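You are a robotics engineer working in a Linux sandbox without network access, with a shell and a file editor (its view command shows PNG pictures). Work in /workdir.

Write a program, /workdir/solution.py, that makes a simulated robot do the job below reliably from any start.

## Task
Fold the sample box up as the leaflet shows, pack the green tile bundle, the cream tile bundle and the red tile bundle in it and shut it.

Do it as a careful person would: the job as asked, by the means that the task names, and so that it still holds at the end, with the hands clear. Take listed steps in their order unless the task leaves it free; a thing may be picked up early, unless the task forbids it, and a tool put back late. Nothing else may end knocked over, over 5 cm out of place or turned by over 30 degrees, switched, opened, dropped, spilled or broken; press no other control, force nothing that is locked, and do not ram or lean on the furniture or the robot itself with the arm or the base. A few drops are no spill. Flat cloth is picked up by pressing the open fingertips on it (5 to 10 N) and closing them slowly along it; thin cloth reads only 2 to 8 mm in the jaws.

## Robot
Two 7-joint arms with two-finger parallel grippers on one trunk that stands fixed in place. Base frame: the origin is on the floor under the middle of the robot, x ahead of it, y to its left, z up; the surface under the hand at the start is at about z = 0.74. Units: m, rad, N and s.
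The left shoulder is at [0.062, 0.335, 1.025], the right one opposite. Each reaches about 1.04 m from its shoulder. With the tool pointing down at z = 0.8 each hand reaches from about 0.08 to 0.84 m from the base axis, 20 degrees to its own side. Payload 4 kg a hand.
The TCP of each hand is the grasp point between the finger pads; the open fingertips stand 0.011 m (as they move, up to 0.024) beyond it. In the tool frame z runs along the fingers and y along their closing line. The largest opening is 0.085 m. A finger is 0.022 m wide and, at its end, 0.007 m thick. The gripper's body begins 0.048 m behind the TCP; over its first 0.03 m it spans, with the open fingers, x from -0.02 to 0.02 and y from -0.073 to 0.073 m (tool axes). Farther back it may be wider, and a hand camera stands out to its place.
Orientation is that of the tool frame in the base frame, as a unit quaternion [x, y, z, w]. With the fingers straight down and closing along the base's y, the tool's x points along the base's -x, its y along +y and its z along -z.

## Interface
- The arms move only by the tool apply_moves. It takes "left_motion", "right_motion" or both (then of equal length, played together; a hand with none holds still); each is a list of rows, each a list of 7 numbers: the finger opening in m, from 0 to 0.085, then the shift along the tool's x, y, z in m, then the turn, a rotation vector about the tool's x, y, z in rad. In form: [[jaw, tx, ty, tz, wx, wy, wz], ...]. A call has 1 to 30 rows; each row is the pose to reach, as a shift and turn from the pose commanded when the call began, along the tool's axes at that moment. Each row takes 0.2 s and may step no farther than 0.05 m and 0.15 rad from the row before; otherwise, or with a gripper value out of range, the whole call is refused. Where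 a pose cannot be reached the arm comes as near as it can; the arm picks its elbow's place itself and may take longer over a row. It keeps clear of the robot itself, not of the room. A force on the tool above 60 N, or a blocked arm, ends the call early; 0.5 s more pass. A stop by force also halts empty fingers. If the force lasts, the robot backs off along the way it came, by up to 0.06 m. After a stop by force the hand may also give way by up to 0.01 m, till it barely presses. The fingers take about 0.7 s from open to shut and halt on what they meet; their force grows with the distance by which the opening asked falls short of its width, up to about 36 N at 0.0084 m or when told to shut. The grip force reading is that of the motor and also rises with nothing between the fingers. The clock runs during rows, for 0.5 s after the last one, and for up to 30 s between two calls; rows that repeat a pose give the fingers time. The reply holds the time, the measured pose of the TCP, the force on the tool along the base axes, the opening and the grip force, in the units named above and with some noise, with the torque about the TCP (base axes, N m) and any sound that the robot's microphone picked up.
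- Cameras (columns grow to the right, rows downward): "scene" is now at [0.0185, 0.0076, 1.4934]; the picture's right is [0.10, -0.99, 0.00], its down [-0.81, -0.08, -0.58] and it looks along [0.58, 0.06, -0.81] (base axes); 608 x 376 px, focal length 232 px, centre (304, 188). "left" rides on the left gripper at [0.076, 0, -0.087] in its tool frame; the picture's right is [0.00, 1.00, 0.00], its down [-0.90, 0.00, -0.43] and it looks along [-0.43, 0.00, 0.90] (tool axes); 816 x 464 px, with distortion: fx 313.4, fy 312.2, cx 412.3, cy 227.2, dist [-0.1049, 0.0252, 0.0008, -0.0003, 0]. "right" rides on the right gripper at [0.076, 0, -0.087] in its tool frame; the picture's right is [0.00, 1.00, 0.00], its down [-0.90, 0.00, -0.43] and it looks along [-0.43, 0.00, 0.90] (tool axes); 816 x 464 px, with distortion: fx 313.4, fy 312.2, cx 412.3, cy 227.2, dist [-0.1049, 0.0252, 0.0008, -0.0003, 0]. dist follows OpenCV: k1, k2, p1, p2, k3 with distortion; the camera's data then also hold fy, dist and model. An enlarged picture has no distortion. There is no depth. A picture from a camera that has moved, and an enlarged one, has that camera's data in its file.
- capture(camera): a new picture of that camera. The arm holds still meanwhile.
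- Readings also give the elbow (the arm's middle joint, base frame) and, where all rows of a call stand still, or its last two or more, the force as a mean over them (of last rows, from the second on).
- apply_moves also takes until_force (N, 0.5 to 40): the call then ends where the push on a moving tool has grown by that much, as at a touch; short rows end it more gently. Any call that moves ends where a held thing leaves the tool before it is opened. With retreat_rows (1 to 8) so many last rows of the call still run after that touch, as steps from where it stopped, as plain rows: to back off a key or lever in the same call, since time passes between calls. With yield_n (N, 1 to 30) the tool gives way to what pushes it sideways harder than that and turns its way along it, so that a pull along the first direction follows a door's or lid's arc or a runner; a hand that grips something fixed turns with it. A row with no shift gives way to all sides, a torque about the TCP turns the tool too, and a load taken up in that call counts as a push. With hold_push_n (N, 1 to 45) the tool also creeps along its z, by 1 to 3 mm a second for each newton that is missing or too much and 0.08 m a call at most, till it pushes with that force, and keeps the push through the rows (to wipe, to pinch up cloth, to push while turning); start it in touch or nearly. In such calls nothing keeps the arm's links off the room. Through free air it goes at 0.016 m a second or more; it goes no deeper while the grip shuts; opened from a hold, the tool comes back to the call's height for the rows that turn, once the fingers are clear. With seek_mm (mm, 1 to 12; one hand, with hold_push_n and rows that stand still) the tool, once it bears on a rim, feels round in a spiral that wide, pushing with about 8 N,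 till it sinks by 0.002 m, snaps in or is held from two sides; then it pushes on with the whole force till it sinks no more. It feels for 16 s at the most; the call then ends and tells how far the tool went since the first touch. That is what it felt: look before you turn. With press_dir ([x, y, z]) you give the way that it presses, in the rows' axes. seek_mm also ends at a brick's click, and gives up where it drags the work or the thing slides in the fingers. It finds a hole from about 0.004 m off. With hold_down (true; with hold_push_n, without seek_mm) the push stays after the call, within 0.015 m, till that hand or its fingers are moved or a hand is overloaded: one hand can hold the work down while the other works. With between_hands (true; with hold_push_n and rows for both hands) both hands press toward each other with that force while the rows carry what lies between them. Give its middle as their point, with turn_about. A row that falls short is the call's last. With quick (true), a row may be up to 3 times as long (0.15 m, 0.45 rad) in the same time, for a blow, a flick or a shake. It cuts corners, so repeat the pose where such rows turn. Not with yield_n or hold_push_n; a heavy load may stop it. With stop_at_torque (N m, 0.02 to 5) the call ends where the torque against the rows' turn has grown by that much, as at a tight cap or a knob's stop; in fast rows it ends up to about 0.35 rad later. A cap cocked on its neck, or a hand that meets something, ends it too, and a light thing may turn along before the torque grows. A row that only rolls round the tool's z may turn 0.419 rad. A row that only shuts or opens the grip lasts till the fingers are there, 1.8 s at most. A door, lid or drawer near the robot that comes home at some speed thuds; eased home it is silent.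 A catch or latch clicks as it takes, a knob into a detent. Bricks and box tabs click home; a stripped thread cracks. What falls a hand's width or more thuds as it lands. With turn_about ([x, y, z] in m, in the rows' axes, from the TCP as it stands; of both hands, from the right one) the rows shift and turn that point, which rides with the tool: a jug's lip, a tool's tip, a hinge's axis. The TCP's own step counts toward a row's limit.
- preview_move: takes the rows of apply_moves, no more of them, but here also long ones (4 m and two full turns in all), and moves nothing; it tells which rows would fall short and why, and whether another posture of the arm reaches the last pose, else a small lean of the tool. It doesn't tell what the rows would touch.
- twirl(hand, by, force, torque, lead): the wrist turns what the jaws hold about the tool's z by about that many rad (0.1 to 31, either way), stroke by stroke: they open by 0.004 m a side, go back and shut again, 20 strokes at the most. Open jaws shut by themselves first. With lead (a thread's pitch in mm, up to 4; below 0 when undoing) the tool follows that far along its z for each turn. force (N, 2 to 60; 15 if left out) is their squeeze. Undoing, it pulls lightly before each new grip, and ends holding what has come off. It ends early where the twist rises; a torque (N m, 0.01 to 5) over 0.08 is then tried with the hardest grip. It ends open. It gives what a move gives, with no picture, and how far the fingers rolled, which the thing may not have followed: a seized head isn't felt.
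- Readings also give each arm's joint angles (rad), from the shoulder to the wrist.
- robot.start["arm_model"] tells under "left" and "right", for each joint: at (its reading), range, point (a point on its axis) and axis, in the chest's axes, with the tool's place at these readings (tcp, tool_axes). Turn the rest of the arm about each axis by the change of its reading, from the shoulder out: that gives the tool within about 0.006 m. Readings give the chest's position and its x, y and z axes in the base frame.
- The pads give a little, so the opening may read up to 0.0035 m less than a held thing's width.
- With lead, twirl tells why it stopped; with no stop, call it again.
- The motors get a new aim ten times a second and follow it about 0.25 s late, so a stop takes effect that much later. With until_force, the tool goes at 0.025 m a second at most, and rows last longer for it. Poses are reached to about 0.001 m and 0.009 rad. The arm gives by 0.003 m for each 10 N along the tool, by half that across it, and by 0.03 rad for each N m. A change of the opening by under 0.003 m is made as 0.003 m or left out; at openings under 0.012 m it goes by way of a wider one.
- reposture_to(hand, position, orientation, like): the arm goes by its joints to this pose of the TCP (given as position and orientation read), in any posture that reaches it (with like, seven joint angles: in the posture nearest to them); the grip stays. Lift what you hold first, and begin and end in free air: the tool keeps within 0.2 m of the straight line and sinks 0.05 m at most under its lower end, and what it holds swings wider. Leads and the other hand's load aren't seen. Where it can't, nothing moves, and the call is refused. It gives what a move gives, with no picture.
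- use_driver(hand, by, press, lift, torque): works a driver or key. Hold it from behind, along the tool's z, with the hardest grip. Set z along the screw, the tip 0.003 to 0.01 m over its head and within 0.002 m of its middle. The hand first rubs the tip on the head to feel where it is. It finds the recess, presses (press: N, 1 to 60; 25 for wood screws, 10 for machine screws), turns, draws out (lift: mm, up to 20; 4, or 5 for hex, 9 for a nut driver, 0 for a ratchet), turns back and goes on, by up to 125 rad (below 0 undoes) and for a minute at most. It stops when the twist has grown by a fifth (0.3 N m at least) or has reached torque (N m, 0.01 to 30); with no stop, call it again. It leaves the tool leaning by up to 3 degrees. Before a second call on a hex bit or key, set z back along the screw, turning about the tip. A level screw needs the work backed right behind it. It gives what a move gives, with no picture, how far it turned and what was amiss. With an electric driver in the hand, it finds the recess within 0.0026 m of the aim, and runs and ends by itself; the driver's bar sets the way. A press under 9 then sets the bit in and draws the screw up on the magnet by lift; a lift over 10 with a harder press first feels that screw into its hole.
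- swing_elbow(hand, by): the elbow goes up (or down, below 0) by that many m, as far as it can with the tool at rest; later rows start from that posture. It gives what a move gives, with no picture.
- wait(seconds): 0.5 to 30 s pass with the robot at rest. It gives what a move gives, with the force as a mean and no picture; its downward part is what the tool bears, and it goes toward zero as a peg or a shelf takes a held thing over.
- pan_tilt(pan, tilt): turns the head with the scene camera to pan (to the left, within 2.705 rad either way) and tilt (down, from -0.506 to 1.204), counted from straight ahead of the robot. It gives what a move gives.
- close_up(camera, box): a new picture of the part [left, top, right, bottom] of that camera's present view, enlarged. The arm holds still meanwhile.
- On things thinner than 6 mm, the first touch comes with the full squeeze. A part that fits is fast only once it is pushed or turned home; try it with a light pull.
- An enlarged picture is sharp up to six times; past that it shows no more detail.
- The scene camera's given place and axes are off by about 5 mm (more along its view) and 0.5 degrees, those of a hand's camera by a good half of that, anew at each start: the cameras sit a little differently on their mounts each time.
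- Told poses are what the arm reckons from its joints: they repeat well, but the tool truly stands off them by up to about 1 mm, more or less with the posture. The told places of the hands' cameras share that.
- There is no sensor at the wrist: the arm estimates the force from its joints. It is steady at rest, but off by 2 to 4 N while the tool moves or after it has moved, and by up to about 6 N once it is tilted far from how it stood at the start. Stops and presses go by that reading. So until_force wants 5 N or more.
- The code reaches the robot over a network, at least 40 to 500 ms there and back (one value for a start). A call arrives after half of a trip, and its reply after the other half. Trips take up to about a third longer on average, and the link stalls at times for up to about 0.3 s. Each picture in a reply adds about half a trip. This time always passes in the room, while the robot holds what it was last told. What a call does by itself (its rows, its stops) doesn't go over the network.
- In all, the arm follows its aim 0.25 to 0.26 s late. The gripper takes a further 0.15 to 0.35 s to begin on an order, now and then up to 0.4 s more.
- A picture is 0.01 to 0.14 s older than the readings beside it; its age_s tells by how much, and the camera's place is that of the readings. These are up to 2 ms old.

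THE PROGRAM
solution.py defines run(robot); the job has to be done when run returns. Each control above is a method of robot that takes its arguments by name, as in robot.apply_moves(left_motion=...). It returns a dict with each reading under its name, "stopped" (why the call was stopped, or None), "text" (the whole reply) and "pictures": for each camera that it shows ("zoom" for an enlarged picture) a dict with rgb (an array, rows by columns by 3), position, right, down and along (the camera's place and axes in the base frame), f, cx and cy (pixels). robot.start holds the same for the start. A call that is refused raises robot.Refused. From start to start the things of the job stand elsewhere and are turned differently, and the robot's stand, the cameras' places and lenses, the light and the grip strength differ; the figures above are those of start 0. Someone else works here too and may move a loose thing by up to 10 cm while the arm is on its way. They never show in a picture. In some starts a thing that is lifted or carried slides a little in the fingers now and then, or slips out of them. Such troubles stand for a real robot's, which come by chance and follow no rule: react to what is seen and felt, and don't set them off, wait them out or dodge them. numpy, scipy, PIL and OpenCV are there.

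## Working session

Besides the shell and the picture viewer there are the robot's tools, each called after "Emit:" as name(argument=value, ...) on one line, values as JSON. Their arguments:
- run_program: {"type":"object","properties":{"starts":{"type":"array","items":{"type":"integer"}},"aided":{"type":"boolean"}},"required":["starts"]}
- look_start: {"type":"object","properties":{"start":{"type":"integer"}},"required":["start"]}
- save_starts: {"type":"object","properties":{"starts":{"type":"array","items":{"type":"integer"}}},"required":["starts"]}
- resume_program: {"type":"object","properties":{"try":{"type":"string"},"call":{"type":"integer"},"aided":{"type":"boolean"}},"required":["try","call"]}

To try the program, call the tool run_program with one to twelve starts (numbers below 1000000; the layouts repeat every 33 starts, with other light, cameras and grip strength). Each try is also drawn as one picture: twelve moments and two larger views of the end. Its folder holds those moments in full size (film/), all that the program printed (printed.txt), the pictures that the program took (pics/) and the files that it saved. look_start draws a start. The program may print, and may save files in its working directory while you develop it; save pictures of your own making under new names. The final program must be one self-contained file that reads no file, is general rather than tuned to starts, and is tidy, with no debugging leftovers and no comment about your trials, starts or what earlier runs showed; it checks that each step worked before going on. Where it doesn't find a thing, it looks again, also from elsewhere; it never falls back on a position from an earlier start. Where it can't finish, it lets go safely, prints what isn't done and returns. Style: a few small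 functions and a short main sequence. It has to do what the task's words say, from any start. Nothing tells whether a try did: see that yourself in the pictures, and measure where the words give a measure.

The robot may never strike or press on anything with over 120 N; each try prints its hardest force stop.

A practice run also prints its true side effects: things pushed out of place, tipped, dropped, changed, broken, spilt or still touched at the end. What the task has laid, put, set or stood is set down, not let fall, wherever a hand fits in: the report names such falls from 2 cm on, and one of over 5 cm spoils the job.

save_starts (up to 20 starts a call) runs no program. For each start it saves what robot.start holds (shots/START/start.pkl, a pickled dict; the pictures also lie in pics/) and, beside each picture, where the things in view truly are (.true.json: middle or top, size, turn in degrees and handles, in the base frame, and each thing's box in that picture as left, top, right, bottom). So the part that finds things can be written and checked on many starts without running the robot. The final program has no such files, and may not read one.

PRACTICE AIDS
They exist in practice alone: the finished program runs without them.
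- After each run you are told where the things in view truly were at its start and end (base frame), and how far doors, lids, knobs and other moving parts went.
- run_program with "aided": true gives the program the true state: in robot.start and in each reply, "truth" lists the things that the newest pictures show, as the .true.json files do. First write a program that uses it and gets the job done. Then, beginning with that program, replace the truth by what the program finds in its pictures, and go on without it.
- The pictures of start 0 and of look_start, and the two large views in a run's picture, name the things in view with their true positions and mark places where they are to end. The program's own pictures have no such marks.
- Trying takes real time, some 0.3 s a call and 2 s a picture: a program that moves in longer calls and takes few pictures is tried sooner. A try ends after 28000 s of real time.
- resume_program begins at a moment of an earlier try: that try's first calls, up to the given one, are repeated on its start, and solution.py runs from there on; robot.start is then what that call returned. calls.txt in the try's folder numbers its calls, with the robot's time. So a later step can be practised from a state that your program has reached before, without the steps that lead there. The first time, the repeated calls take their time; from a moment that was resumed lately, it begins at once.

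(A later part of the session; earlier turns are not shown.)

Emit:
run_program(starts=[64,30,2], aided=true)

```text
start 64: the program ran to its end; ended at 719 s after 308 calls; force stops 0; side effects: none; picture: runs/062_start64/film.png
truly, at the start (base frame, m): sample box middle [0.683, 0.217, 0.741], turned 166.0 degrees; green tile bundle middle [0.722, 0.506, 0.749], turned 153.0 degrees; sample box inside top [0.682, 0.216, 0.743], turned 166.0 degrees; cream tile bundle middle [0.819, 0.421, 0.749], turned 20.0 degrees; red tile bundle middle [0.915, -0.238, 0.749], turned 180.0 degrees; sample box right lid wing middle [0.535, 0.024, 0.741], turned to 0.0 degrees (shut 90.0, open 0.0); sample box lid flap middle [0.605, -0.095, 0.741], turned to 0.0 degrees (shut 90.0, open 0.0); sample box lid middle [0.63, 0.004, 0.741], turned to 0.0 degrees (shut 90.0, open 0.0); sample box right side middle [0.579, 0.243, 0.741], turned to -0.0 degrees (shut 90.0, open 0.0); sample box right front ear middle [0.606, 0.352, 0.741], turned to -0.0 degrees (shut 90.0, open 0.0); sample box right back ear middle [0.552, 0.134, 0.741], turned to 0.0 degrees (shut 90.0, open 0.0); sample box back wall middle [0.656, 0.108, 0.741], turned to -0.0 degrees (shut 90.0, open 0.0); sample box left lid wing middle [0.723, -0.022, 0.741], turned to 0.0 degrees (shut 90.0, open 0.0); sample box front wall middle [0.71, 0.326, 0.741], turned to -0.0 degrees (shut 90.0, open 0.0); sample box wall top middle [0.717, 0.354, 0.741], turned to -0.0 degrees (shut 90.0, open 0.0); sample box inner wall middle [0.724, 0.382, 0.741], turned to -0.0 degrees (shut 90.0, open 0.0)
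truly, at the end (base frame, m): sample box middle [0.592, 0.071, 0.741], turned 180.0 degrees; green tile bundle middle [0.621, 0.093, 0.752], turned -180.0 degrees; sample box inside top [0.592, 0.069, 0.743], turned 180.0 degrees; cream tile bundle middle [0.56, 0.093, 0.752], turned 0.0 degrees
truly, parts that move: sample box right lid wing turns from 90 (shut) to 0 (open) degrees: 0 at the start, 0 to 158.4 on the way, 94.7 at the end; sample box lid flap turns from 90 (shut) to 0 (open) degrees: 0 at the start, -0.1 to 106.9 on the way, 88.6 at the end; sample box lid turns from 90 (shut) to 0 (open) degrees: 0 at the start, -4.2 to 91.2 on the way, 91.2 at the end; sample box right side turns from 90 (shut) to 0 (open) degrees: -0 at the start, -0.2 to 146.7 on the way, 90.5 at the end; sample box right front ear turns from 90 (shut) to 0 (open) degrees: -0 at the start, -27.9 to 144.3 on the way, 89.6 at the end; sample box right back ear turns from 90 (shut) to 0 (open) degrees: 0 at the start, -27.9 to 147.1 on the way, 89.5 at the end; sample box back wall turns from 90 (shut) to 0 (open) degrees: -0 at the start, -1.8 to 90.5 on the way, 88.5 at the end; sample box left lid wing turns from 90 (shut) to 0 (open) degrees: 0 at the start, 0 to 153.1 on the way, 91.3 at the end
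The box is folded, packed and shut.

start 30: the program ran to its end; ended at 674 s after 272 calls; force stops 0; side effects: none; picture: runs/062_start30/film.png
truly, at the start (base frame, m): sample box middle [0.654, 0.19, 0.741], turned 167.0 degrees; green tile bundle middle [0.739, 0.431, 0.749], turned 79.0 degrees; sample box inside top [0.654, 0.188, 0.743], turned 167.0 degrees; cream tile bundle middle [0.639, 0.45, 0.749], turned 71.0 degrees; red tile bundle middle [0.819, -0.201, 0.749], turned 168.0 degrees; sample box right front ear middle [0.575, 0.324, 0.741], turned to -0.0 degrees (shut 90.0, open 0.0); sample box right lid wing middle [0.51, -0.005, 0.741], turned to 0.0 degrees (shut 90.0, open 0.0); sample box right side middle [0.55, 0.214, 0.741], turned to -0.0 degrees (shut 90.0, open 0.0); sample box wall top middle [0.686, 0.327, 0.741], turned to -0.0 degrees (shut 90.0, open 0.0); sample box inner wall middle [0.692, 0.355, 0.741], turned to -0.0 degrees (shut 90.0, open 0.0); sample box front wall middle [0.679, 0.299, 0.741], turned to -0.0 degrees (shut 90.0, open 0.0); sample box right back ear middle [0.525, 0.105, 0.741], turned to 0.0 degrees (shut 90.0, open 0.0); sample box lid middle [0.605, -0.024, 0.741], turned to 0.0 degrees (shut 90.0, open 0.0); sample box lid flap middle [0.582, -0.123, 0.741], turned to 0.0 degrees (shut 90.0, open 0.0); sample box back wall middle [0.629, 0.08, 0.741], turned to -0.0 degrees (shut 90.0, open 0.0); sample box left front ear middle [0.784, 0.275, 0.741], turned to -0.0 degrees (shut 90.0, open 0.0)
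truly, at the end (base frame, m): sample box middle [0.535, 0.07, 0.741], turned -180.0 degrees; green tile bundle middle [0.565, 0.09, 0.752], turned 89.0 degrees; sample box inside top [0.535, 0.069, 0.743], turned -180.0 degrees; cream tile bundle middle [0.505, 0.09, 0.752], turned 89.0 degrees
truly, parts that move: sample box right front ear turns from 90 (shut) to 0 (open) degrees: -0 at the start, -27.9 to 147.1 on the way, 89.6 at the end; sample box right lid wing turns from 90 (shut) to 0 (open) degrees: 0 at the start, -0.5 to 160.1 on the way, 94.6 at the end; sample box right side turns from 90 (shut) to 0 (open) degrees: -0 at the start, -0.5 to 146.7 on the way, 89.8 at the end; sample box wall top turns from 90 (shut) to 0 (open) degrees: -0 at the start, -0 to 97.7 on the way, 88.9 at the end; sample box inner wall turns from 90 (shut) to 0 (open) degrees: -0 at the start, -0 to 107.4 on the way, 90.3 at the end; sample box front wall turns from 90 (shut) to 0 (open) degrees: -0 at the start, -0.1 to 91.3 on the way, 89.4 at the end; sample box right back ear turns from 90 (shut) to 0 (open) degrees: 0 at the start, -27.9 to 145.3 on the way, 89.5 at the end; sample box lid turns from 90 (shut) to 0 (open) degrees: 0 at the start, -16 to 93 on the way, 93 at the end
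The box is folded, packed and shut.

start 2: the program ran to its end; ended at 552 s after 211 calls; force stops 0; side effects: none; picture: runs/062_start2/film.png
truly, at the start (base frame, m): sample box middle [0.612, 0.021, 0.741], turned 45.0 degrees; green tile bundle middle [0.724, 0.412, 0.749], turned -120.0 degrees; sample box inside top [0.61, 0.022, 0.743], turned 45.0 degrees; cream tile bundle middle [0.886, 0.205, 0.749], turned -5.0 degrees; red tile bundle middle [0.734, -0.358, 0.749], turned -16.0 degrees; sample box left front ear middle [0.615, -0.134, 0.741], turned to -0.0 degrees (shut 90.0, open 0.0); sample box left side middle [0.535, -0.054, 0.741], turned to 0.0 degrees (shut 90.0, open 0.0); sample box right lid wing middle [0.524, 0.248, 0.741], turned to 0.0 degrees (shut 90.0, open 0.0); sample box lid middle [0.457, 0.177, 0.741], turned to -0.0 degrees (shut 90.0, open 0.0); sample box lid flap middle [0.385, 0.25, 0.741], turned to -0.0 degrees (shut 90.0, open 0.0); sample box left back ear middle [0.457, 0.025, 0.741], turned to 0.0 degrees (shut 90.0, open 0.0); sample box right back ear middle [0.609, 0.176, 0.741], turned to 0.0 degrees (shut 90.0, open 0.0); sample box front wall middle [0.691, -0.059, 0.741], turned to -0.0 degrees (shut 90.0, open 0.0); sample box wall top middle [0.711, -0.079, 0.741], turned to -0.0 degrees (shut 90.0, open 0.0); sample box back wall middle [0.533, 0.101, 0.741], turned to -0.0 degrees (shut 90.0, open 0.0); sample box left lid wing middle [0.386, 0.111, 0.741], turned to 0.0 degrees (shut 90.0, open 0.0)
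truly, at the end (base frame, m): sample box middle [0.486, -0.07, 0.741], turned 1.0 degrees; green tile bundle middle [0.515, -0.098, 0.752], turned -91.0 degrees; sample box inside top [0.486, -0.069, 0.743], turned 1.0 degrees; cream tile bundle middle [0.887, 0.201, 0.749], turned -8.0 degrees; red tile bundle middle [0.734, -0.358, 0.749], turned -16.0 degrees; leaflet middle [0.985, -0.126, 0.873], turned -90.0 degrees; sample box right lid wing middle [0.559, 0.152, 0.769], turned to 95.2 degrees (shut 90.0, open 0.0)
truly, parts that move: sample box left front ear turns from 90 (shut) to 0 (open) degrees: -0 at the start, -27.9 to 145.4 on the way, 89.6 at the end; sample box left side turns from 90 (shut) to 0 (open) degrees: 0 at the start, 0 to 146.7 on the way, 90.2 at the end; sample box right lid wing turns from 90 (shut) to 0 (open) degrees: 0 at the start, 0 to 159.1 on the way, 95.2 at the end; sample box lid turns from 90 (shut) to 0 (open) degrees: -0 at the start, -2.2 to 11.8 on the way, -0.8 at the end; sample box lid flap turns from 90 (shut) to 0 (open) degrees: -0 at the start, -0 to 100 on the way, 55.7 at the end; sample box left back ear turns from 90 (shut) to 0 (open) degrees: 0 at the start, -27.9 to 146.7 on the way, 86.2 at the end; sample box right back ear turns from 90 (shut) to 0 (open) degrees: 0 at the start, -27.9 to 145 on the way, 86.1 at the end; sample box front wall turns from 90 (shut) to 0 (open) degrees: -0 at the start, -0 to 90.8 on the way, 89.4 at the end
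Stopped because the left hand can't reach its place. Not done: packing the tile bundles, shutting the lid.
```

```bash
cd /workdir; for s in 64 30 2; do head -1 runs/062_start$s/log.txt; grep -E "  J|unfl|out of reach" runs/062_start$s/log.txt | cut -c1-170; done; tail -7 runs/062_start2/log.txt | cut -c1-200; tail -12 runs/062_start64/log.txt | cut -c1-120
```

```text
ARM 670.0 543.0
9 ! unflipped [-0.763, 0.387, 0.014, 1.932, -0.009, 0.826, 0.78] : @[ 683  217 -104    0] green@[722 506 749] cream@[819 421 749] red@[ 915 -238  749]
   J 96 right [0.47, 0.84, -0.36, 2.19, -0.48, -0.44, -0.23] [436  21 722]
   J 130 right [0.42, 0.76, -0.26, 1.98, -0.53, -0.12, -0.09] [519  21 762]
   J 596 right [0.23, 0.99, 0.17, 1.33, -0.3, 0.05, 0.12] [ 867 -242  813]
   J 606 right [-0.21, 0.81, -0.18, 1.95, -0.13, -0.31, 0.27] [ 692 -365  773]
614 ! unflipped [-0.787, 0.372, -0.021, 1.922, 0.01, 0.845, 0.763] : red@[ 701 -364  749]
ARM 600.0 473.0
   J 67 right [0.44, 0.88, -0.56, 2.31, -0.64, -0.66, -0.12] [383  21 722]
   J 101 right [0.37, 0.75, -0.44, 2.12, -0.76, -0.31, 0.1] [464  21 762]
   J 119 right [0.74, 0.43, -0.01, 2.17, -1.12, 0.01, 0.28] [425  21 850]
   J 554 right [0.12, 0.74, 0.13, 2.23, -0.16, -0.5, -0.09] [ 609 -365  773]
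563 ! unflipped [-0.791, 0.372, -0.024, 1.922, 0.01, 0.843, 0.757] : red@[ 613 -365  749]
ARM 556.0 429.0
   J 13 right [0.28, 0.87, -0.12, 1.44, 0.44, -0.04, 1.56] [811 -29 873]
   J 64 left [1.12, 0.78, 0.18, 2.43, 0.0, -0.59, -1.11] [332 -21 722]
   J 117 left [0.97, 0.38, 0.13, 2.28, 0.18, -0.06, -1.12] [374 -21 850]
   J 510 left [-1.0, 0.89, -0.75, 2.07, 0.98, 0.04, 0.11] [558 410 772]
   J 540 left [0.03, 0.94, -0.27, 1.5, 1.97, 0.2, -1.86] [818 202 813]
   J 542 left [-0.18, 1.25, -0.67, 1.42, 2.57, 0.56, -2.1] [871 204 769]
   J 544 left [-0.41, 1.69, -1.22, 1.41, 3.05, 0.83, -1.78] [891 202 755]
   ! 544 left hand out of reach, approached as far as the arm can: row 3 (row 3: joint 5 at its end (1 is at the shoulder); short by 0.004 m and 0.052 rad)
   J 548 left [-0.43, 1.17, -1.3, 1.46, 2.4, 0.76, -1.52] [ 889  201 1020]
   J 552 right [-0.28, 0.22, 0.62, 1.65, -0.14, 1.31, 0.92] [ 340 -600 1020]
   J 540 left [0.03, 0.94, -0.27, 1.5, 1.97, 0.2, -1.86] [818 202 813]
540 cream [887.8 203.8  -0.1] 0.22:
   J 542 left [-0.18, 1.25, -0.67, 1.42, 2.57, 0.56, -2.1] [871 204 769]
   J 544 left [-0.41, 1.69, -1.22, 1.41, 3.05, 0.83, -1.78] [891 202 755]
   ! 544 left hand out of reach, approached as far as the arm can: row 3 (row 3: joint 5 at its end (1 is at the shoulder); short by 0.004 m and 0.052 rad)
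   J 548 left [-0.43, 1.17, -1.3, 1.46, 2.4, 0.76, -1.52] [ 889  201 1020]
   J 552 right [-0.28, 0.22, 0.62, 1.65, -0.14, 1.31, 0.92] [ 340 -600 1020]
617 red [ 693.  -365.5    0. ] 0.36:
622 grasped 48.0:
635 red [592.5  27.5   0. ] 0.32: red@[591  38 752]
652 pinched wing 2.9:
672 lid raised: LID=-2 @[592  69 -90   0]
680 lid up: BW=73 LID=5
686 lid over: BW=90 LBE=90 LID=53 RBE=90 @[592  71 -90   0]
694 flap bent: BW=88 LID=64 FL=106
696 flap in: LID=78
698 lid 85 short 3.6: LID=81 FL=95
700 lid 93 short 2.7: BW=90 LID=90 FL=90
718 shut, slope 3.0:
```

```bash
cd /workdir && cat build.sh && ls src runs | tail -40 && wc -l src/*.py
```

```text
#!/bin/bash
# build.sh final | build.sh [extra main]
cd /workdir/src
if [ "$1" = final ]; then cat [1-9]_*.py | grep -v '^ *log(' > ../solution.py; else cat [1-9]_*.py dbg.py $@ > ../solution.py; fi
python -m py_compile ../solution.py; python -m pyflakes ../solution.py 2>/dev/null; wc -l ../solution.py
053_start57
054_start21
054_start23
054_start33
054_start35
054_start57
054_start68
055_start25
055_start26
055_start27
055_start28
055_start29
055_start30
055_start31
055_start32
056_start26
056_start30
056_start31
057_start2
057_start21
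057_start64
059_start17
059_start64
059_start72
060_start2
061_start30
061_start64
062_start2
062_start30
062_start64

src:
1_move.py
2_see.py
3_tiles.py
4_fold.py
dbg.py
x1.py
x2.py
x3.py
  318 src/1_move.py
  214 src/2_see.py
  258 src/3_tiles.py
  441 src/4_fold.py
   45 src/dbg.py
    7 src/x1.py
    9 src/x2.py
   10 src/x3.py
 1302 total
```

```bash
cd /workdir && cat src/1_move.py src/2_see.py
```

```text
"""Folds a flat sample box as its leaflet shows, packs three tile bundles in it and shuts it.

Lengths are in mm. Headings and turns are in radians, all other angles in degrees.
"""
import re

import cv2
import numpy as np
from scipy.spatial.transform import Rotation

UP = np.array([0.0, 0.0, 1.0])
TOOL_DOWN = np.diag([1.0, -1.0, -1.0])
SIDE = {"left": 1, "right": -1}
SHOULDER = {h: np.array([62.0, 335.0 * s, 1025.0]) for h, s in SIDE.items()}
ARM, HAND = 712.0, 310.0  # From the shoulder to the wrist with the elbow still a little bent, and on to the TCP.
ASIDE_JOINTS = [-0.78, 0.38, 0.0, 1.94, 0.0, 0.82, 0.77]
TABLE_Z = 740.0
OPEN = 85.0

# The blank, measured from the middle of its floor to the middle of the card's thickness.
A, B = np.eye(3)[:2]
HALF = 1.4
SIDE_HINGE, EAR_HINGE, END_HINGE, WING_HINGE = 81.5, 83.2, 86.5, 77.0
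WALL, LID, WING, FLAP = 51.3, 162.8, 45.0, 43.4
HALF_OUTLINE = [(78, -193), (80, -141), (122, -141), (131, -121), (132.8, -83), (132.8, 83), (131, 121), (122, 141),
                (78.5, 141), (89.5, 146.5), (109.5, 166.5), (122, 191.5), (122, 280), (77, 295), (73, 300.6), (61, 344)]
OUTLINE = np.array([(a, b, 2) for a, b in HALF_OUTLINE] + [(-a, b, 2) for a, b in HALF_OUTLINE[::-1]], float)
LID_REST = 33.0  # The slope to which the back wall springs back after it has been stood up.
TILE, TILE_HEIGHT = 48.0, 18.0

# Colours, as weights on brightness, warmth and redness.
CARD = (0.0, 1.0, 0.5)
TILES = {"green": (-0.03, 0.45, -2.0), "cream": (0.55, -0.15, -0.3), "red": (0.0, -0.7, 1.5)}


class Trouble(Exception):
    """A step that could not be done."""


def unit(v):
    v = np.asarray(v, float)
    return v / np.linalg.norm(v)


def sin(deg):
    return np.sin(np.radians(deg))


def cos(deg):
    return np.cos(np.radians(deg))


def tan(deg):
    return np.tan(np.radians(deg))


def rising(out, angle):
    """The way a panel points that lay along `out` and has been folded up by an angle."""
    return out * cos(angle) + UP * sin(angle)


def finger_reach(jaw):
    """How far the fingertips stand beyond the TCP at an opening."""
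    return np.sqrt(57.5 ** 2 - (jaw / 2 - 5.5) ** 2) - 33.2


# ---------------------------------------------------------------- Moving


class Pose:
    """A hand: the point between its fingertips, its axes and its opening."""

    def __init__(self, tip, axes, jaw):
        self.tip, self.axes, self.jaw = np.asarray(tip, float), axes, float(jaw)

    @classmethod
    def of(cls, tip, along, camera, jaw=0.0):
        z = unit(along)
        x = unit(camera - z * np.dot(camera, z))
        return cls(tip, np.column_stack([x, np.cross(z, x), z]), jaw)

    @property
    def tcp(self):
        return self.tip - self.axes[:, 2] * finger_reach(self.jaw)

    def moved(self, by):
        return Pose(self.tip + by, self.axes, self.jaw)

    def back(self, by):
        return self.moved(-by * self.axes[:, 2])

    def raised(self, height):
        return self.moved(UP * (TABLE_Z + height - self.tip[2]))

    def opened(self, jaw):
        """The same TCP with another opening."""
        return Pose(self.tcp + self.axes[:, 2] * finger_reach(jaw), self.axes, jaw)


def stretch(hand, pose):
    """How much longer the arm would have to be to take a pose."""
    return np.linalg.norm(pose.tcp - HAND * pose.axes[:, 2] - SHOULDER[hand]) - ARM


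def reachable(hand, pose):
    """A pose, leant outwards about its TCP if the arm is too short for it as it is."""
    if stretch(hand, pose) <= 0:
        return pose
    line, along = pose.tcp - SHOULDER[hand], pose.axes[:, 2]
    distance = np.linalg.norm(line)
    allowed = np.arccos(min(1, (distance ** 2 + HAND ** 2 - ARM ** 2) / (2 * HAND * distance)))
    lean = Rotation.from_rotvec((np.arccos(along @ line / distance) - allowed) * unit(np.cross(along, line)))
    return Pose(pose.tcp + lean.apply(pose.tip - pose.tcp), lean.as_matrix() @ pose.axes, pose.jaw)


def lean_and_spin(axes, near):
    """Axes as a lean from straight down and a spin about the vertical, taken nearest to a given spin."""
    pivot = np.cross(-UP, axes[:, 2])
    size = np.linalg.norm(pivot)
    lean = pivot * (np.arctan2(size, -axes[2, 2]) / size if size > 1e-9 else 0.0)
    x = Rotation.from_rotvec(-lean).apply(axes[:, 0])
    return np.array([lean[0], lean[1], near + (np.arctan2(x[1], x[0]) - near + np.pi) % (2 * np.pi) - np.pi])


def axes_from(turn):
    return (Rotation.from_rotvec([turn[0], turn[1], 0]) * Rotation.from_rotvec([0, 0, turn[2]])).as_matrix() @ TOOL_DOWN


class Arms:
    """Moves the hands through poses in the base frame (mm), keeping track of what was commanded."""

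    def __init__(self, robot):
        self.robot, self.reply = robot, robot.start
        self.aim, self.spin, self.clicks = {}, {}, 0
        for hand in SIDE:
            self.aim[hand] = self.measured(hand, min(OPEN, self.width(hand)))
            reach = self.aim[hand].tip - SHOULDER[hand]
            self.spin[hand] = np.arctan2(reach[1], reach[0]) - SIDE[hand] * self.reply[hand + "_joint angles"][6]

    def width(self, hand):
        return 1000 * self.reply[hand + "_gripper_width"]

    def measured(self, hand, jaw=None):
        jaw = self.aim[hand].jaw if jaw is None else jaw
        axes = Rotation.from_quat(self.reply[hand + "_orientation"]).as_matrix()
        return Pose(1000 * np.array(self.reply[hand + "_position"]) + axes[:, 2] * finger_reach(jaw), axes, jaw)

    def rows(self, hand, way, step, turn):
        """Cuts a way into short rows; the hand spins the way round that its wrist allows."""
        here, rows = self.aim[hand], []
        start = lean_and_spin(here.axes, self.spin[hand])
        for goal in [reachable(hand, pose) for pose in way]:
            end = lean_and_spin(goal.axes, -0.45 * SIDE[hand])
            angle = 1.06 * np.linalg.norm(end - start)
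            length = np.linalg.norm(goal.tcp - here.tcp) + 12 * angle
            count = max(1, int(np.ceil(max(length / step, angle / turn) - 1e-6)))
            for k in np.arange(1, count + 1) / count:
                between = start + k * (end - start)
                jaw = here.jaw + k * (goal.jaw - here.jaw)
                rows.append((Pose(here.tip + k * (goal.tip - here.tip), axes_from(between), jaw), between[2]))
            here, start = goal, end
        return rows

    def send(self, rows, **options):
        for hand, part in rows.items():
            base = self.aim[hand]
            options[hand + "_motion"] = [
                [pose.jaw / 1000, *(base.axes.T @ (pose.tcp - base.tcp) / 1000).tolist(),
                 *Rotation.from_matrix(base.axes.T @ pose.axes).as_rotvec().tolist()] for pose, _ in part]
        self.reply = self.robot.apply_moves(**options)
        for hand, part in rows.items():
            self.aim[hand], self.spin[hand] = part[-1]
        self.clicks += self.reply["text"].count("click")
        stopped = self.reply["stopped"]
        short = [hand for hand in rows if hand + " hand out of reach" in self.reply["text"]]
        if stopped:
            for hand in SIDE:
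                self.aim[hand] = self.measured(hand)
        log(self, None if stopped or short else False)
        for hand in short:
            if np.linalg.norm(self.measured(hand).tip - self.aim[hand].tip) > 3:
                self.aim[hand] = self.measured(hand)
                raise Trouble(f"the {hand} hand can't reach its place")
        return stopped

    def move(self, ways, step=45.0, turn=0.145, carrying=False, **options):
        """Plays the ways of one or both hands together; returns why it stopped early, if it did."""
        rows = {hand: self.rows(hand, way, step, turn) for hand, way in ways.items()}
        count = max(map(len, rows.values()))
        rows = {hand: part + part[-1:] * (count - len(part)) for hand, part in rows.items()}
        first = 0
        while first < count:
            last = min(count, first + 30)
            for hand, part in rows.items():
                swing = [Rotation.from_matrix(self.aim[hand].axes.T @ p.axes).magnitude() for p, _ in part[first:last]]
                last = min([last] + [first + k for k, angle in enumerate(swing) if angle > 2.7])
            aims = dict(self.aim)
            stopped = self.send({hand: part[first:last] for hand, part in rows.items()}, **options)
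            if stopped and "left the tool" in stopped and not carrying:
                first += int(re.search(r"row (\d+)", self.reply["text"]).group(1))
                rest = {hand: [pose for pose, _ in part[min(first, count - 1):]] for hand, part in rows.items()}
                return self.move({**{hand: [aim] for hand, aim in aims.items()}, **rest}, step, turn, **options)
            if stopped and not carrying and "until_force" not in options:
                raise Trouble(f"a hand was stopped: {stopped}")
            if stopped:
                return stopped
            first = last
        return None

    def go(self, hand, *way, **options):
        return self.move({hand: way}, **options)

    def is_flipped(self, hand):
        """Whether an arm's shoulder or wrist is bent over backwards."""
        joints = self.reply[hand + "_joint angles"]
        return min(joints[1], joints[5]) < 0

    def reposture(self, hand, pose, joints):
        self.reply = self.robot.reposture_to(hand=hand, position=(pose.tcp / 1000).tolist(), like=joints,
                                             orientation=Rotation.from_matrix(pose.axes).as_quat().tolist())
        self.aim[hand], self.spin[hand] = self.measured(hand), lean_and_spin(pose.axes, 0)[2]
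        log(self, f"! unflipped {self.reply[hand + '_joint angles']} {notes(self.reply)}")

    def wait(self, seconds):
        self.reply = self.robot.wait(seconds=seconds)

    def look(self, camera):
        return self.robot.capture(camera=camera)["pictures"][camera]


class Frame:
    """The box's own axes: a across it, away from the robot, b towards the lid, z up from the table (mm)."""

    def __init__(self, x, y, heading):
        self.place = np.array([x, y, heading], float)
        b = np.array([np.cos(heading), np.sin(heading), 0.0])
        self.lid_side = 1 if b[1] > 0 else -1
        self.axes = np.column_stack([self.lid_side * np.cross(b, UP), b, UP])
        self.origin = np.array([x, y, TABLE_Z])

    def point(self, p):
        return self.origin + np.asarray(p, float) @ self.axes.T

    def shifted(self, by):
        return Frame(*self.point(by)[:2], self.place[2])

    def local(self, p):
        return (np.asarray(p, float) - self.origin) @ self.axes

    def pose(self, p, along=(0, 0, -1), camera=(1, 0, 0), jaw=0.0):
        """The hand with its fingertips at p, pointing along a way, with its camera to one side."""
        return Pose.of(self.point(p), self.axes @ along, self.axes @ camera, jaw)


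def hands(box):
    """The hand at the front wall's end of the box and the one at the lid's end."""
    return ("right", "left") if box.lid_side > 0 else ("left", "right")


def lift_clear(arms, *names, height=110.0):
    low = [hand for hand in names if arms.aim[hand].tip[2] < TABLE_Z + height - 1]
    if low:
        arms.move({hand: [arms.aim[hand].raised(height)] for hand in low})


def step_aside(arms, *names):
    """Takes hands off to the sides, out of the head camera's view, and their arms into the usual posture."""
    lift_clear(arms, *names, height=100)
    aside = {hand: Pose.of([340, 600 * SIDE[hand], TABLE_Z + 140], -UP, A, arms.aim[hand].jaw) for hand in names}
    for hand in filter(arms.is_flipped, names):
        arms.reposture(hand, aside[hand], ASIDE_JOINTS)
    arms.move({hand: [pose] for hand, pose in aside.items()})


def press(arms, hand, box, spot, along=-UP, camera=A, depth=12.0):
    """Holds the card down with a fingertip; the arm gives outwards under load, so it aims inwards."""
    touch = box.pose(spot, along, camera)
    arms.go(hand, touch.raised(max(80.0, arms.aim[hand].tip[2] - TABLE_Z)), touch.moved(7 * UP))
    inwards = unit((SHOULDER[hand] - touch.tip) * [1, 1, 0])
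    arms.go(hand, touch, touch.moved(depth * (0.37 * inwards - UP)), step=4)


def release(arms, hand, height=90.0):
    here = arms.measured(hand)
    arms.go(hand, here.moved(2 * UP), here.moved(10 * UP), step=3)
    arms.go(hand, here.raised(height))


def feel(arms, hand, pose, way, reach=14.0):
    """Goes to a pose and on along a way till something holds the finger back; returns how far it got."""
    for beyond in np.arange(1.0, reach, 3.0):
        arms.go(hand, pose.moved(beyond * way), step=5)
        got = np.dot(arms.measured(hand).tip - pose.tip, way)
        if got < beyond - 2.0:
            log(arms, f"felt {got:.1f}")
            return got
    raise Trouble("the card's edge is not where it should be")


def pinch(arms, hand, ready, grip, what, thickness=2 * HALF):
    """Goes from an open pose clear of a panel to a grip on it, and checks what the fingers hold."""
    for _ in range(3):
        arms.go(hand, ready, ready, ready)
        arms.go(hand, grip.opened(ready.jaw), step=30)
        arms.go(hand, *[grip.opened(jaw) for jaw in np.arange(ready.jaw - 16, 6, -16)], grip, grip, grip, grip)
        if arms.width(hand) > thickness + 2:
            arms.go(hand, grip, grip, grip)
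        log(arms, f"pinched {what} {arms.width(hand):.1f}")
        if thickness - 1.8 < arms.width(hand) < thickness + 3:
            return
        arms.go(hand, *[grip.opened(ready.jaw)] * 4)
    raise Trouble(f"the {what} is not between the fingers")


def let_go(arms, hand, jaw=36.0, height=100.0):
    here = arms.measured(hand)
    arms.go(hand, here.opened(jaw / 2), here.opened(jaw), here.opened(jaw), here.opened(jaw))
    lift_clear(arms, hand, height=height)


# ---------------------------------------------------------------- Seeing


def project(picture, points):
    """Pixels of points given in mm, and whether the picture shows them."""
    q = (points / 1000 - picture["position"]) @ np.array([picture["right"], picture["down"], picture["along"]]).T
    depth = np.maximum(q[..., 2], 1e-3)
    x, y = q[..., 0] / depth, q[..., 1] / depth
    r = np.minimum(x * x + y * y, 4.0)
    if picture.get("dist") is not None:
        k1, k2, p1, p2, k3 = picture["dist"]
        gain = 1 + k1 * r + k2 * r ** 2 + k3 * r ** 3
        x, y = x * gain + 2 * p1 * x * y + p2 * (r + 2 * x * x), y * gain + p1 * (r + 2 * y * y) + 2 * p2 * x * y
    u, v = picture["f"] * x + picture["cx"] - 0.5, picture.get("fy", picture["f"]) * y + picture["cy"] - 0.5
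    height, width = picture["rgb"].shape[:2]
    return u, v, (r < 4) & (u > 1) & (u < width - 2) & (v > 1) & (v < height - 2)


def colours(picture, points):
    """Brightness, warmth and redness (as logarithms) at a grid of points; NaN where they are not seen."""
    u, v, seen = project(picture, points)
    rgb = cv2.remap(picture["rgb"].astype(np.float32), u.astype(np.float32), v.astype(np.float32), cv2.INTER_LINEAR)
    red, green, blue = np.moveaxis(np.log(rgb + 12), -1, 0)
    return np.where(seen[..., None], np.stack([green, (red + green) / 2 - blue, red - green], -1), np.nan)


def grid(xs, ys, z=0.0):
    return np.stack([*np.meshgrid(xs, ys, indexing="ij"), np.full((len(xs), len(ys)), TABLE_Z + z)], -1)


def contrast(picture, points, normals, weights, depth):
    """How much more of a colour there is just inside points of an outline than just outside."""
    steps = np.array([-1, -0.66, -0.33, 0.33, 0.66, 1])[:, None, None] * depth
    values = colours(picture, points + steps * normals) @ weights
    return values[:3].mean(0) - values[3:].mean(0)


def best_place(score, place, steps):
    """Climbs from a place (x, y, heading) to where a score is highest."""
    place, steps = np.array(place, float), np.array(steps, float)
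    moves = np.vstack([np.zeros(3), np.eye(3), -np.eye(3)])
    for _ in range(80):
        best = np.argmax([score(place + move * steps) for move in moves])
        place += moves[best] * steps
        steps /= 2 if best == 0 else 1
        if steps[0] < 0.2:
            break
    return place


def rim(corners, spacing):
    """Points along a polygon that runs anticlockwise, with their outward normals."""
    points, normals = [], []
    for start, end in zip(corners, np.roll(corners, -1, 0)):
        count = int(np.linalg.norm(end - start) / spacing)
        points += [start + (end - start) * k / (count + 1) for k in range(1, count + 1)]
        normals += [np.cross(unit(end - start), UP)] * count
    return np.array(points), np.array(normals)


def spot_blank(picture, edge):
    """Where the flat blank's shape best matches the card's colour."""
    xs, ys = np.arange(-100, 1300, 6.0), np.arange(-760, 760, 6.0)
    warmth = colours(picture, grid(xs, ys)) @ CARD
    table = np.nanpercentile(warmth[np.ix_((xs > edge + 30) & (xs < edge + 400), abs(ys) < 550)], 35)
    card = np.nan_to_num(np.clip(warmth - table, 0, 0.3)).astype(np.float32)
    found = []
    for heading in np.radians(np.arange(1.5, 360, 3)):
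        shape = np.zeros((129, 129), np.float32)
        cv2.fillPoly(shape, [np.round(Frame(0, 0, heading).point(OUTLINE)[:, 1::-1] / 6 + 64).astype(np.int32)], 1)
        border = cv2.dilate(shape, np.ones((9, 9))) - shape
        match = cv2.matchTemplate(card, shape / shape.sum() - border / border.sum(), cv2.TM_CCORR)
        _, score, _, (j, i) = cv2.minMaxLoc(match)
        found.append((score, xs[i + 64], ys[j + 64], (heading + np.pi) % (2 * np.pi) - np.pi))
    return Frame(*max(found)[1:])


def fit_blank(pictures, guess):
    """Fits the blank's outline to pictures; returns its place and the share of the outline that shows an edge."""
    points, normals = rim(OUTLINE, 6)

    def edges(place, depth):
        box = Frame(*place)
        found = [contrast(picture, box.point(points), normals @ box.axes.T, CARD, depth) for picture in pictures]
        return np.clip(np.concatenate(found), -0.05, 0.3)

    place = guess.place
    for depth in (30, 12, 5):
        place = best_place(lambda p: np.nansum(edges(p, depth)), place, (depth / 3, depth / 3, depth / 600))
    seen = edges(place, 6)
    return Frame(*place), np.sum(seen > 0.08) / max(40, np.sum(np.isfinite(seen)))


def table_edge(pictures):
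    """The x at which the bright table top ends towards the robot, or None."""
    xs = np.arange(250, 620, 1.0)
    light = np.hstack([colours(picture, grid(xs, np.arange(-480, 480, 8.0)))[..., 0] for picture in pictures])
    drop = light[8:] - light[:-8]
    known = np.isfinite(drop).sum(1)
    share = np.sum(drop > 0.15, 1) / np.maximum(known, 20)
    rows = np.flatnonzero(share > 0.5)
    return xs[rows[-1]] + 1 if len(rows) else None


class TableMap:
    """The table top as a picture shows it, in colours counted from those of the bare wood."""

    def __init__(self, picture, edge):
        self.picture = picture
        self.xs, self.ys = np.arange(edge - 60, max(1020, edge + 520), 4.0), np.arange(-680, 680, 4.0)
        tones = colours(picture, grid(self.xs, self.ys, TILE_HEIGHT))
        self.tones = np.nan_to_num(tones - np.nanmedian(tones[20:100, 40:-40], (0, 1)), nan=-2)
        light, warmth, redness = np.moveaxis(cv2.blur(self.tones, (3, 3)), -1, 0)
        self.level = ((-0.3 < light) & (light < 0.17) & (warmth > -0.13) & (abs(redness - 0.05) < 0.15)).astype(float)

    def is_flat(self, spot):
        """Whether there is nothing but wood or flat card round a spot."""
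        return self.level[np.ix_(abs(self.xs - spot[0]) < 55, abs(self.ys - spot[1]) < 55)].mean() > 0.97

    def spot_tile(self, colour):
        """The place of the patch of a tile's colour that stands out most from the wood or card round it, or None."""
        ring = np.zeros((33, 33))
        cv2.circle(ring, (16, 16), 13, 1, 4)
        ring /= ring.sum()
        share = cv2.filter2D(self.level, -1, ring, borderType=cv2.BORDER_CONSTANT)
        value = np.clip(self.tones @ TILES[colour], -0.3, 0.5)
        around = cv2.filter2D(value * self.level, -1, ring) / np.maximum(share, 0.1)
        around += 3 * cv2.filter2D(np.maximum(value, 0) * (1 - self.level) * (self.tones[..., 0] > 0), -1, ring)
        score = (cv2.blur(value, (11, 11)) - around) * np.clip((share - 0.45) / 0.3, 0, 1)
        found = []
        while len(found) < 5 and score.max() > 0.07:
            i, j = np.unravel_index(np.argmax(score), score.shape)
            place, clearness = fit_tile(self.picture, colour, (self.xs[i], self.ys[j]), 24)
            found.append((score[i, j] + 2 * clearness, *place))
            score[max(0, i - 12):i + 13, max(0, j - 12):j + 13] = 0
        return np.array(max(found)[1:]) if found and max(found)[0] > 0.32 else None


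def fit_tile(picture, colour, guess, span=40):
    """Fits a tile's outline near a guess; returns its place (x, y, turn) and the contrast of its two weakest sides."""
    points, normals = rim(np.array([(1, -1, 0), (1, 1, 0), (-1, 1, 0), (-1, -1, 0)]) * TILE / 2, 3)
    beside_label = abs(points).min(1, initial=99, where=[True, True, False]) > 11
    points, normals = points[beside_label], normals[beside_label]

    def sides(place, depth):
        turn = Rotation.from_rotvec(place[2] * UP)
        outline, out = turn.apply(points) + [*place[:2], TABLE_Z], turn.apply(normals)
        flank_seen = np.sum(out * (1000 * np.array(picture["position"]) - outline), 1) > 0
        outline[:, 2] += TILE_HEIGHT * ~(flank_seen & (colour != "cream"))
        edges = np.nan_to_num(contrast(picture, outline, out, TILES[colour], depth))
        return np.clip(edges, -0.05, 0.4).reshape(4, -1).mean(1)

    offsets, turns = np.arange(-span, span + 1, 8), np.radians(range(0, 90, 18))
    place = max(([guess[0] + x, guess[1] + y, turn] for x in offsets for y in offsets for turn in turns),
                key=lambda p: sides(p, 12).sum())
    for depth in (8, 3):
        place = best_place(lambda p: sides(p, depth).sum(), place, (2, 2, 0.08))
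    return place, np.sort(sides(place, 6))[:2].mean()


def lid_slope(picture, box):
    """How much farther the lid's far edge seems to lie at the front than at its hinge; a shut lid shows none."""
    across = np.arange(40.0, 220.0)
    points = box.point([[(a, b, WALL + 2 * HALF) for a in across] for b in (-60, -50, -40, 40, 50, 60)])
    warmth = (colours(picture, points) @ CARD).reshape(2, 3, -1).mean(1)
    card = warmth > np.nanmedian(warmth[1, -60:]) + 0.12
    front, rear = [across[row].max(initial=0) for row in card]
    return front - rear if rear else np.inf


class Table:
    """What has been seen of the table: its front edge, its free room and the tiles' places."""

    def __init__(self, arms):
        self.arms, self.edge, self.map, self.tiles = arms, None, None, {}
        arms.robot.pan_tilt(pan=0.0, tilt=0.92)

    def nearest_other(self, colour, spot):
        return min(np.linalg.norm(place[:2] - spot[:2]) for name, place in self.tiles.items() if name != colour)

    def views(self):
        """Pictures of the table: from the head and, as long as more are wanted, from above with each hand."""
        step_aside(self.arms, *SIDE)
        yield self.arms.look("scene")
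        for hand, side in SIDE.items():
            for x, y, slant in ((540, 380, 0), (660, 380, 0.5), (660, 120, 0.5), (540, 120, 0)):
                self.arms.go(hand, Pose.of([x, side * y, TABLE_Z + 250], [slant, 0, -1], A, OPEN))
                yield self.arms.look(hand)
            step_aside(self.arms, hand)

    def survey(self, colours_wanted, blank_wanted=False):
        """Looks till the things wanted are found; returns the blank's place if that is among them."""
        missing, box, self.map = list(colours_wanted), None, None
        for picture in self.views():
            self.edge = self.edge or table_edge([picture])
            if self.edge is None:
                continue
            seen = TableMap(picture, self.edge)
            self.map = self.map or seen
            for colour in list(missing):
                place = seen.spot_tile(colour)
                if place is not None:
                    missing.remove(colour)
                    if colour not in self.tiles or np.linalg.norm(place[:2] - self.tiles[colour][:2]) > 30:
                        self.tiles[colour] = place
            if blank_wanted and box is None:
                fitted, share = fit_blank([picture], spot_blank(picture, self.edge))
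                box = fitted if share > 0.6 else None
            log(self.arms, f"survey edge {self.edge} {box and box.place} {self.tiles}")
            if not missing and (box or not blank_wanted):
                return box
        raise Trouble("can't find the " + (f"{missing[0]} tile bundle" if missing else "flat box"))
```

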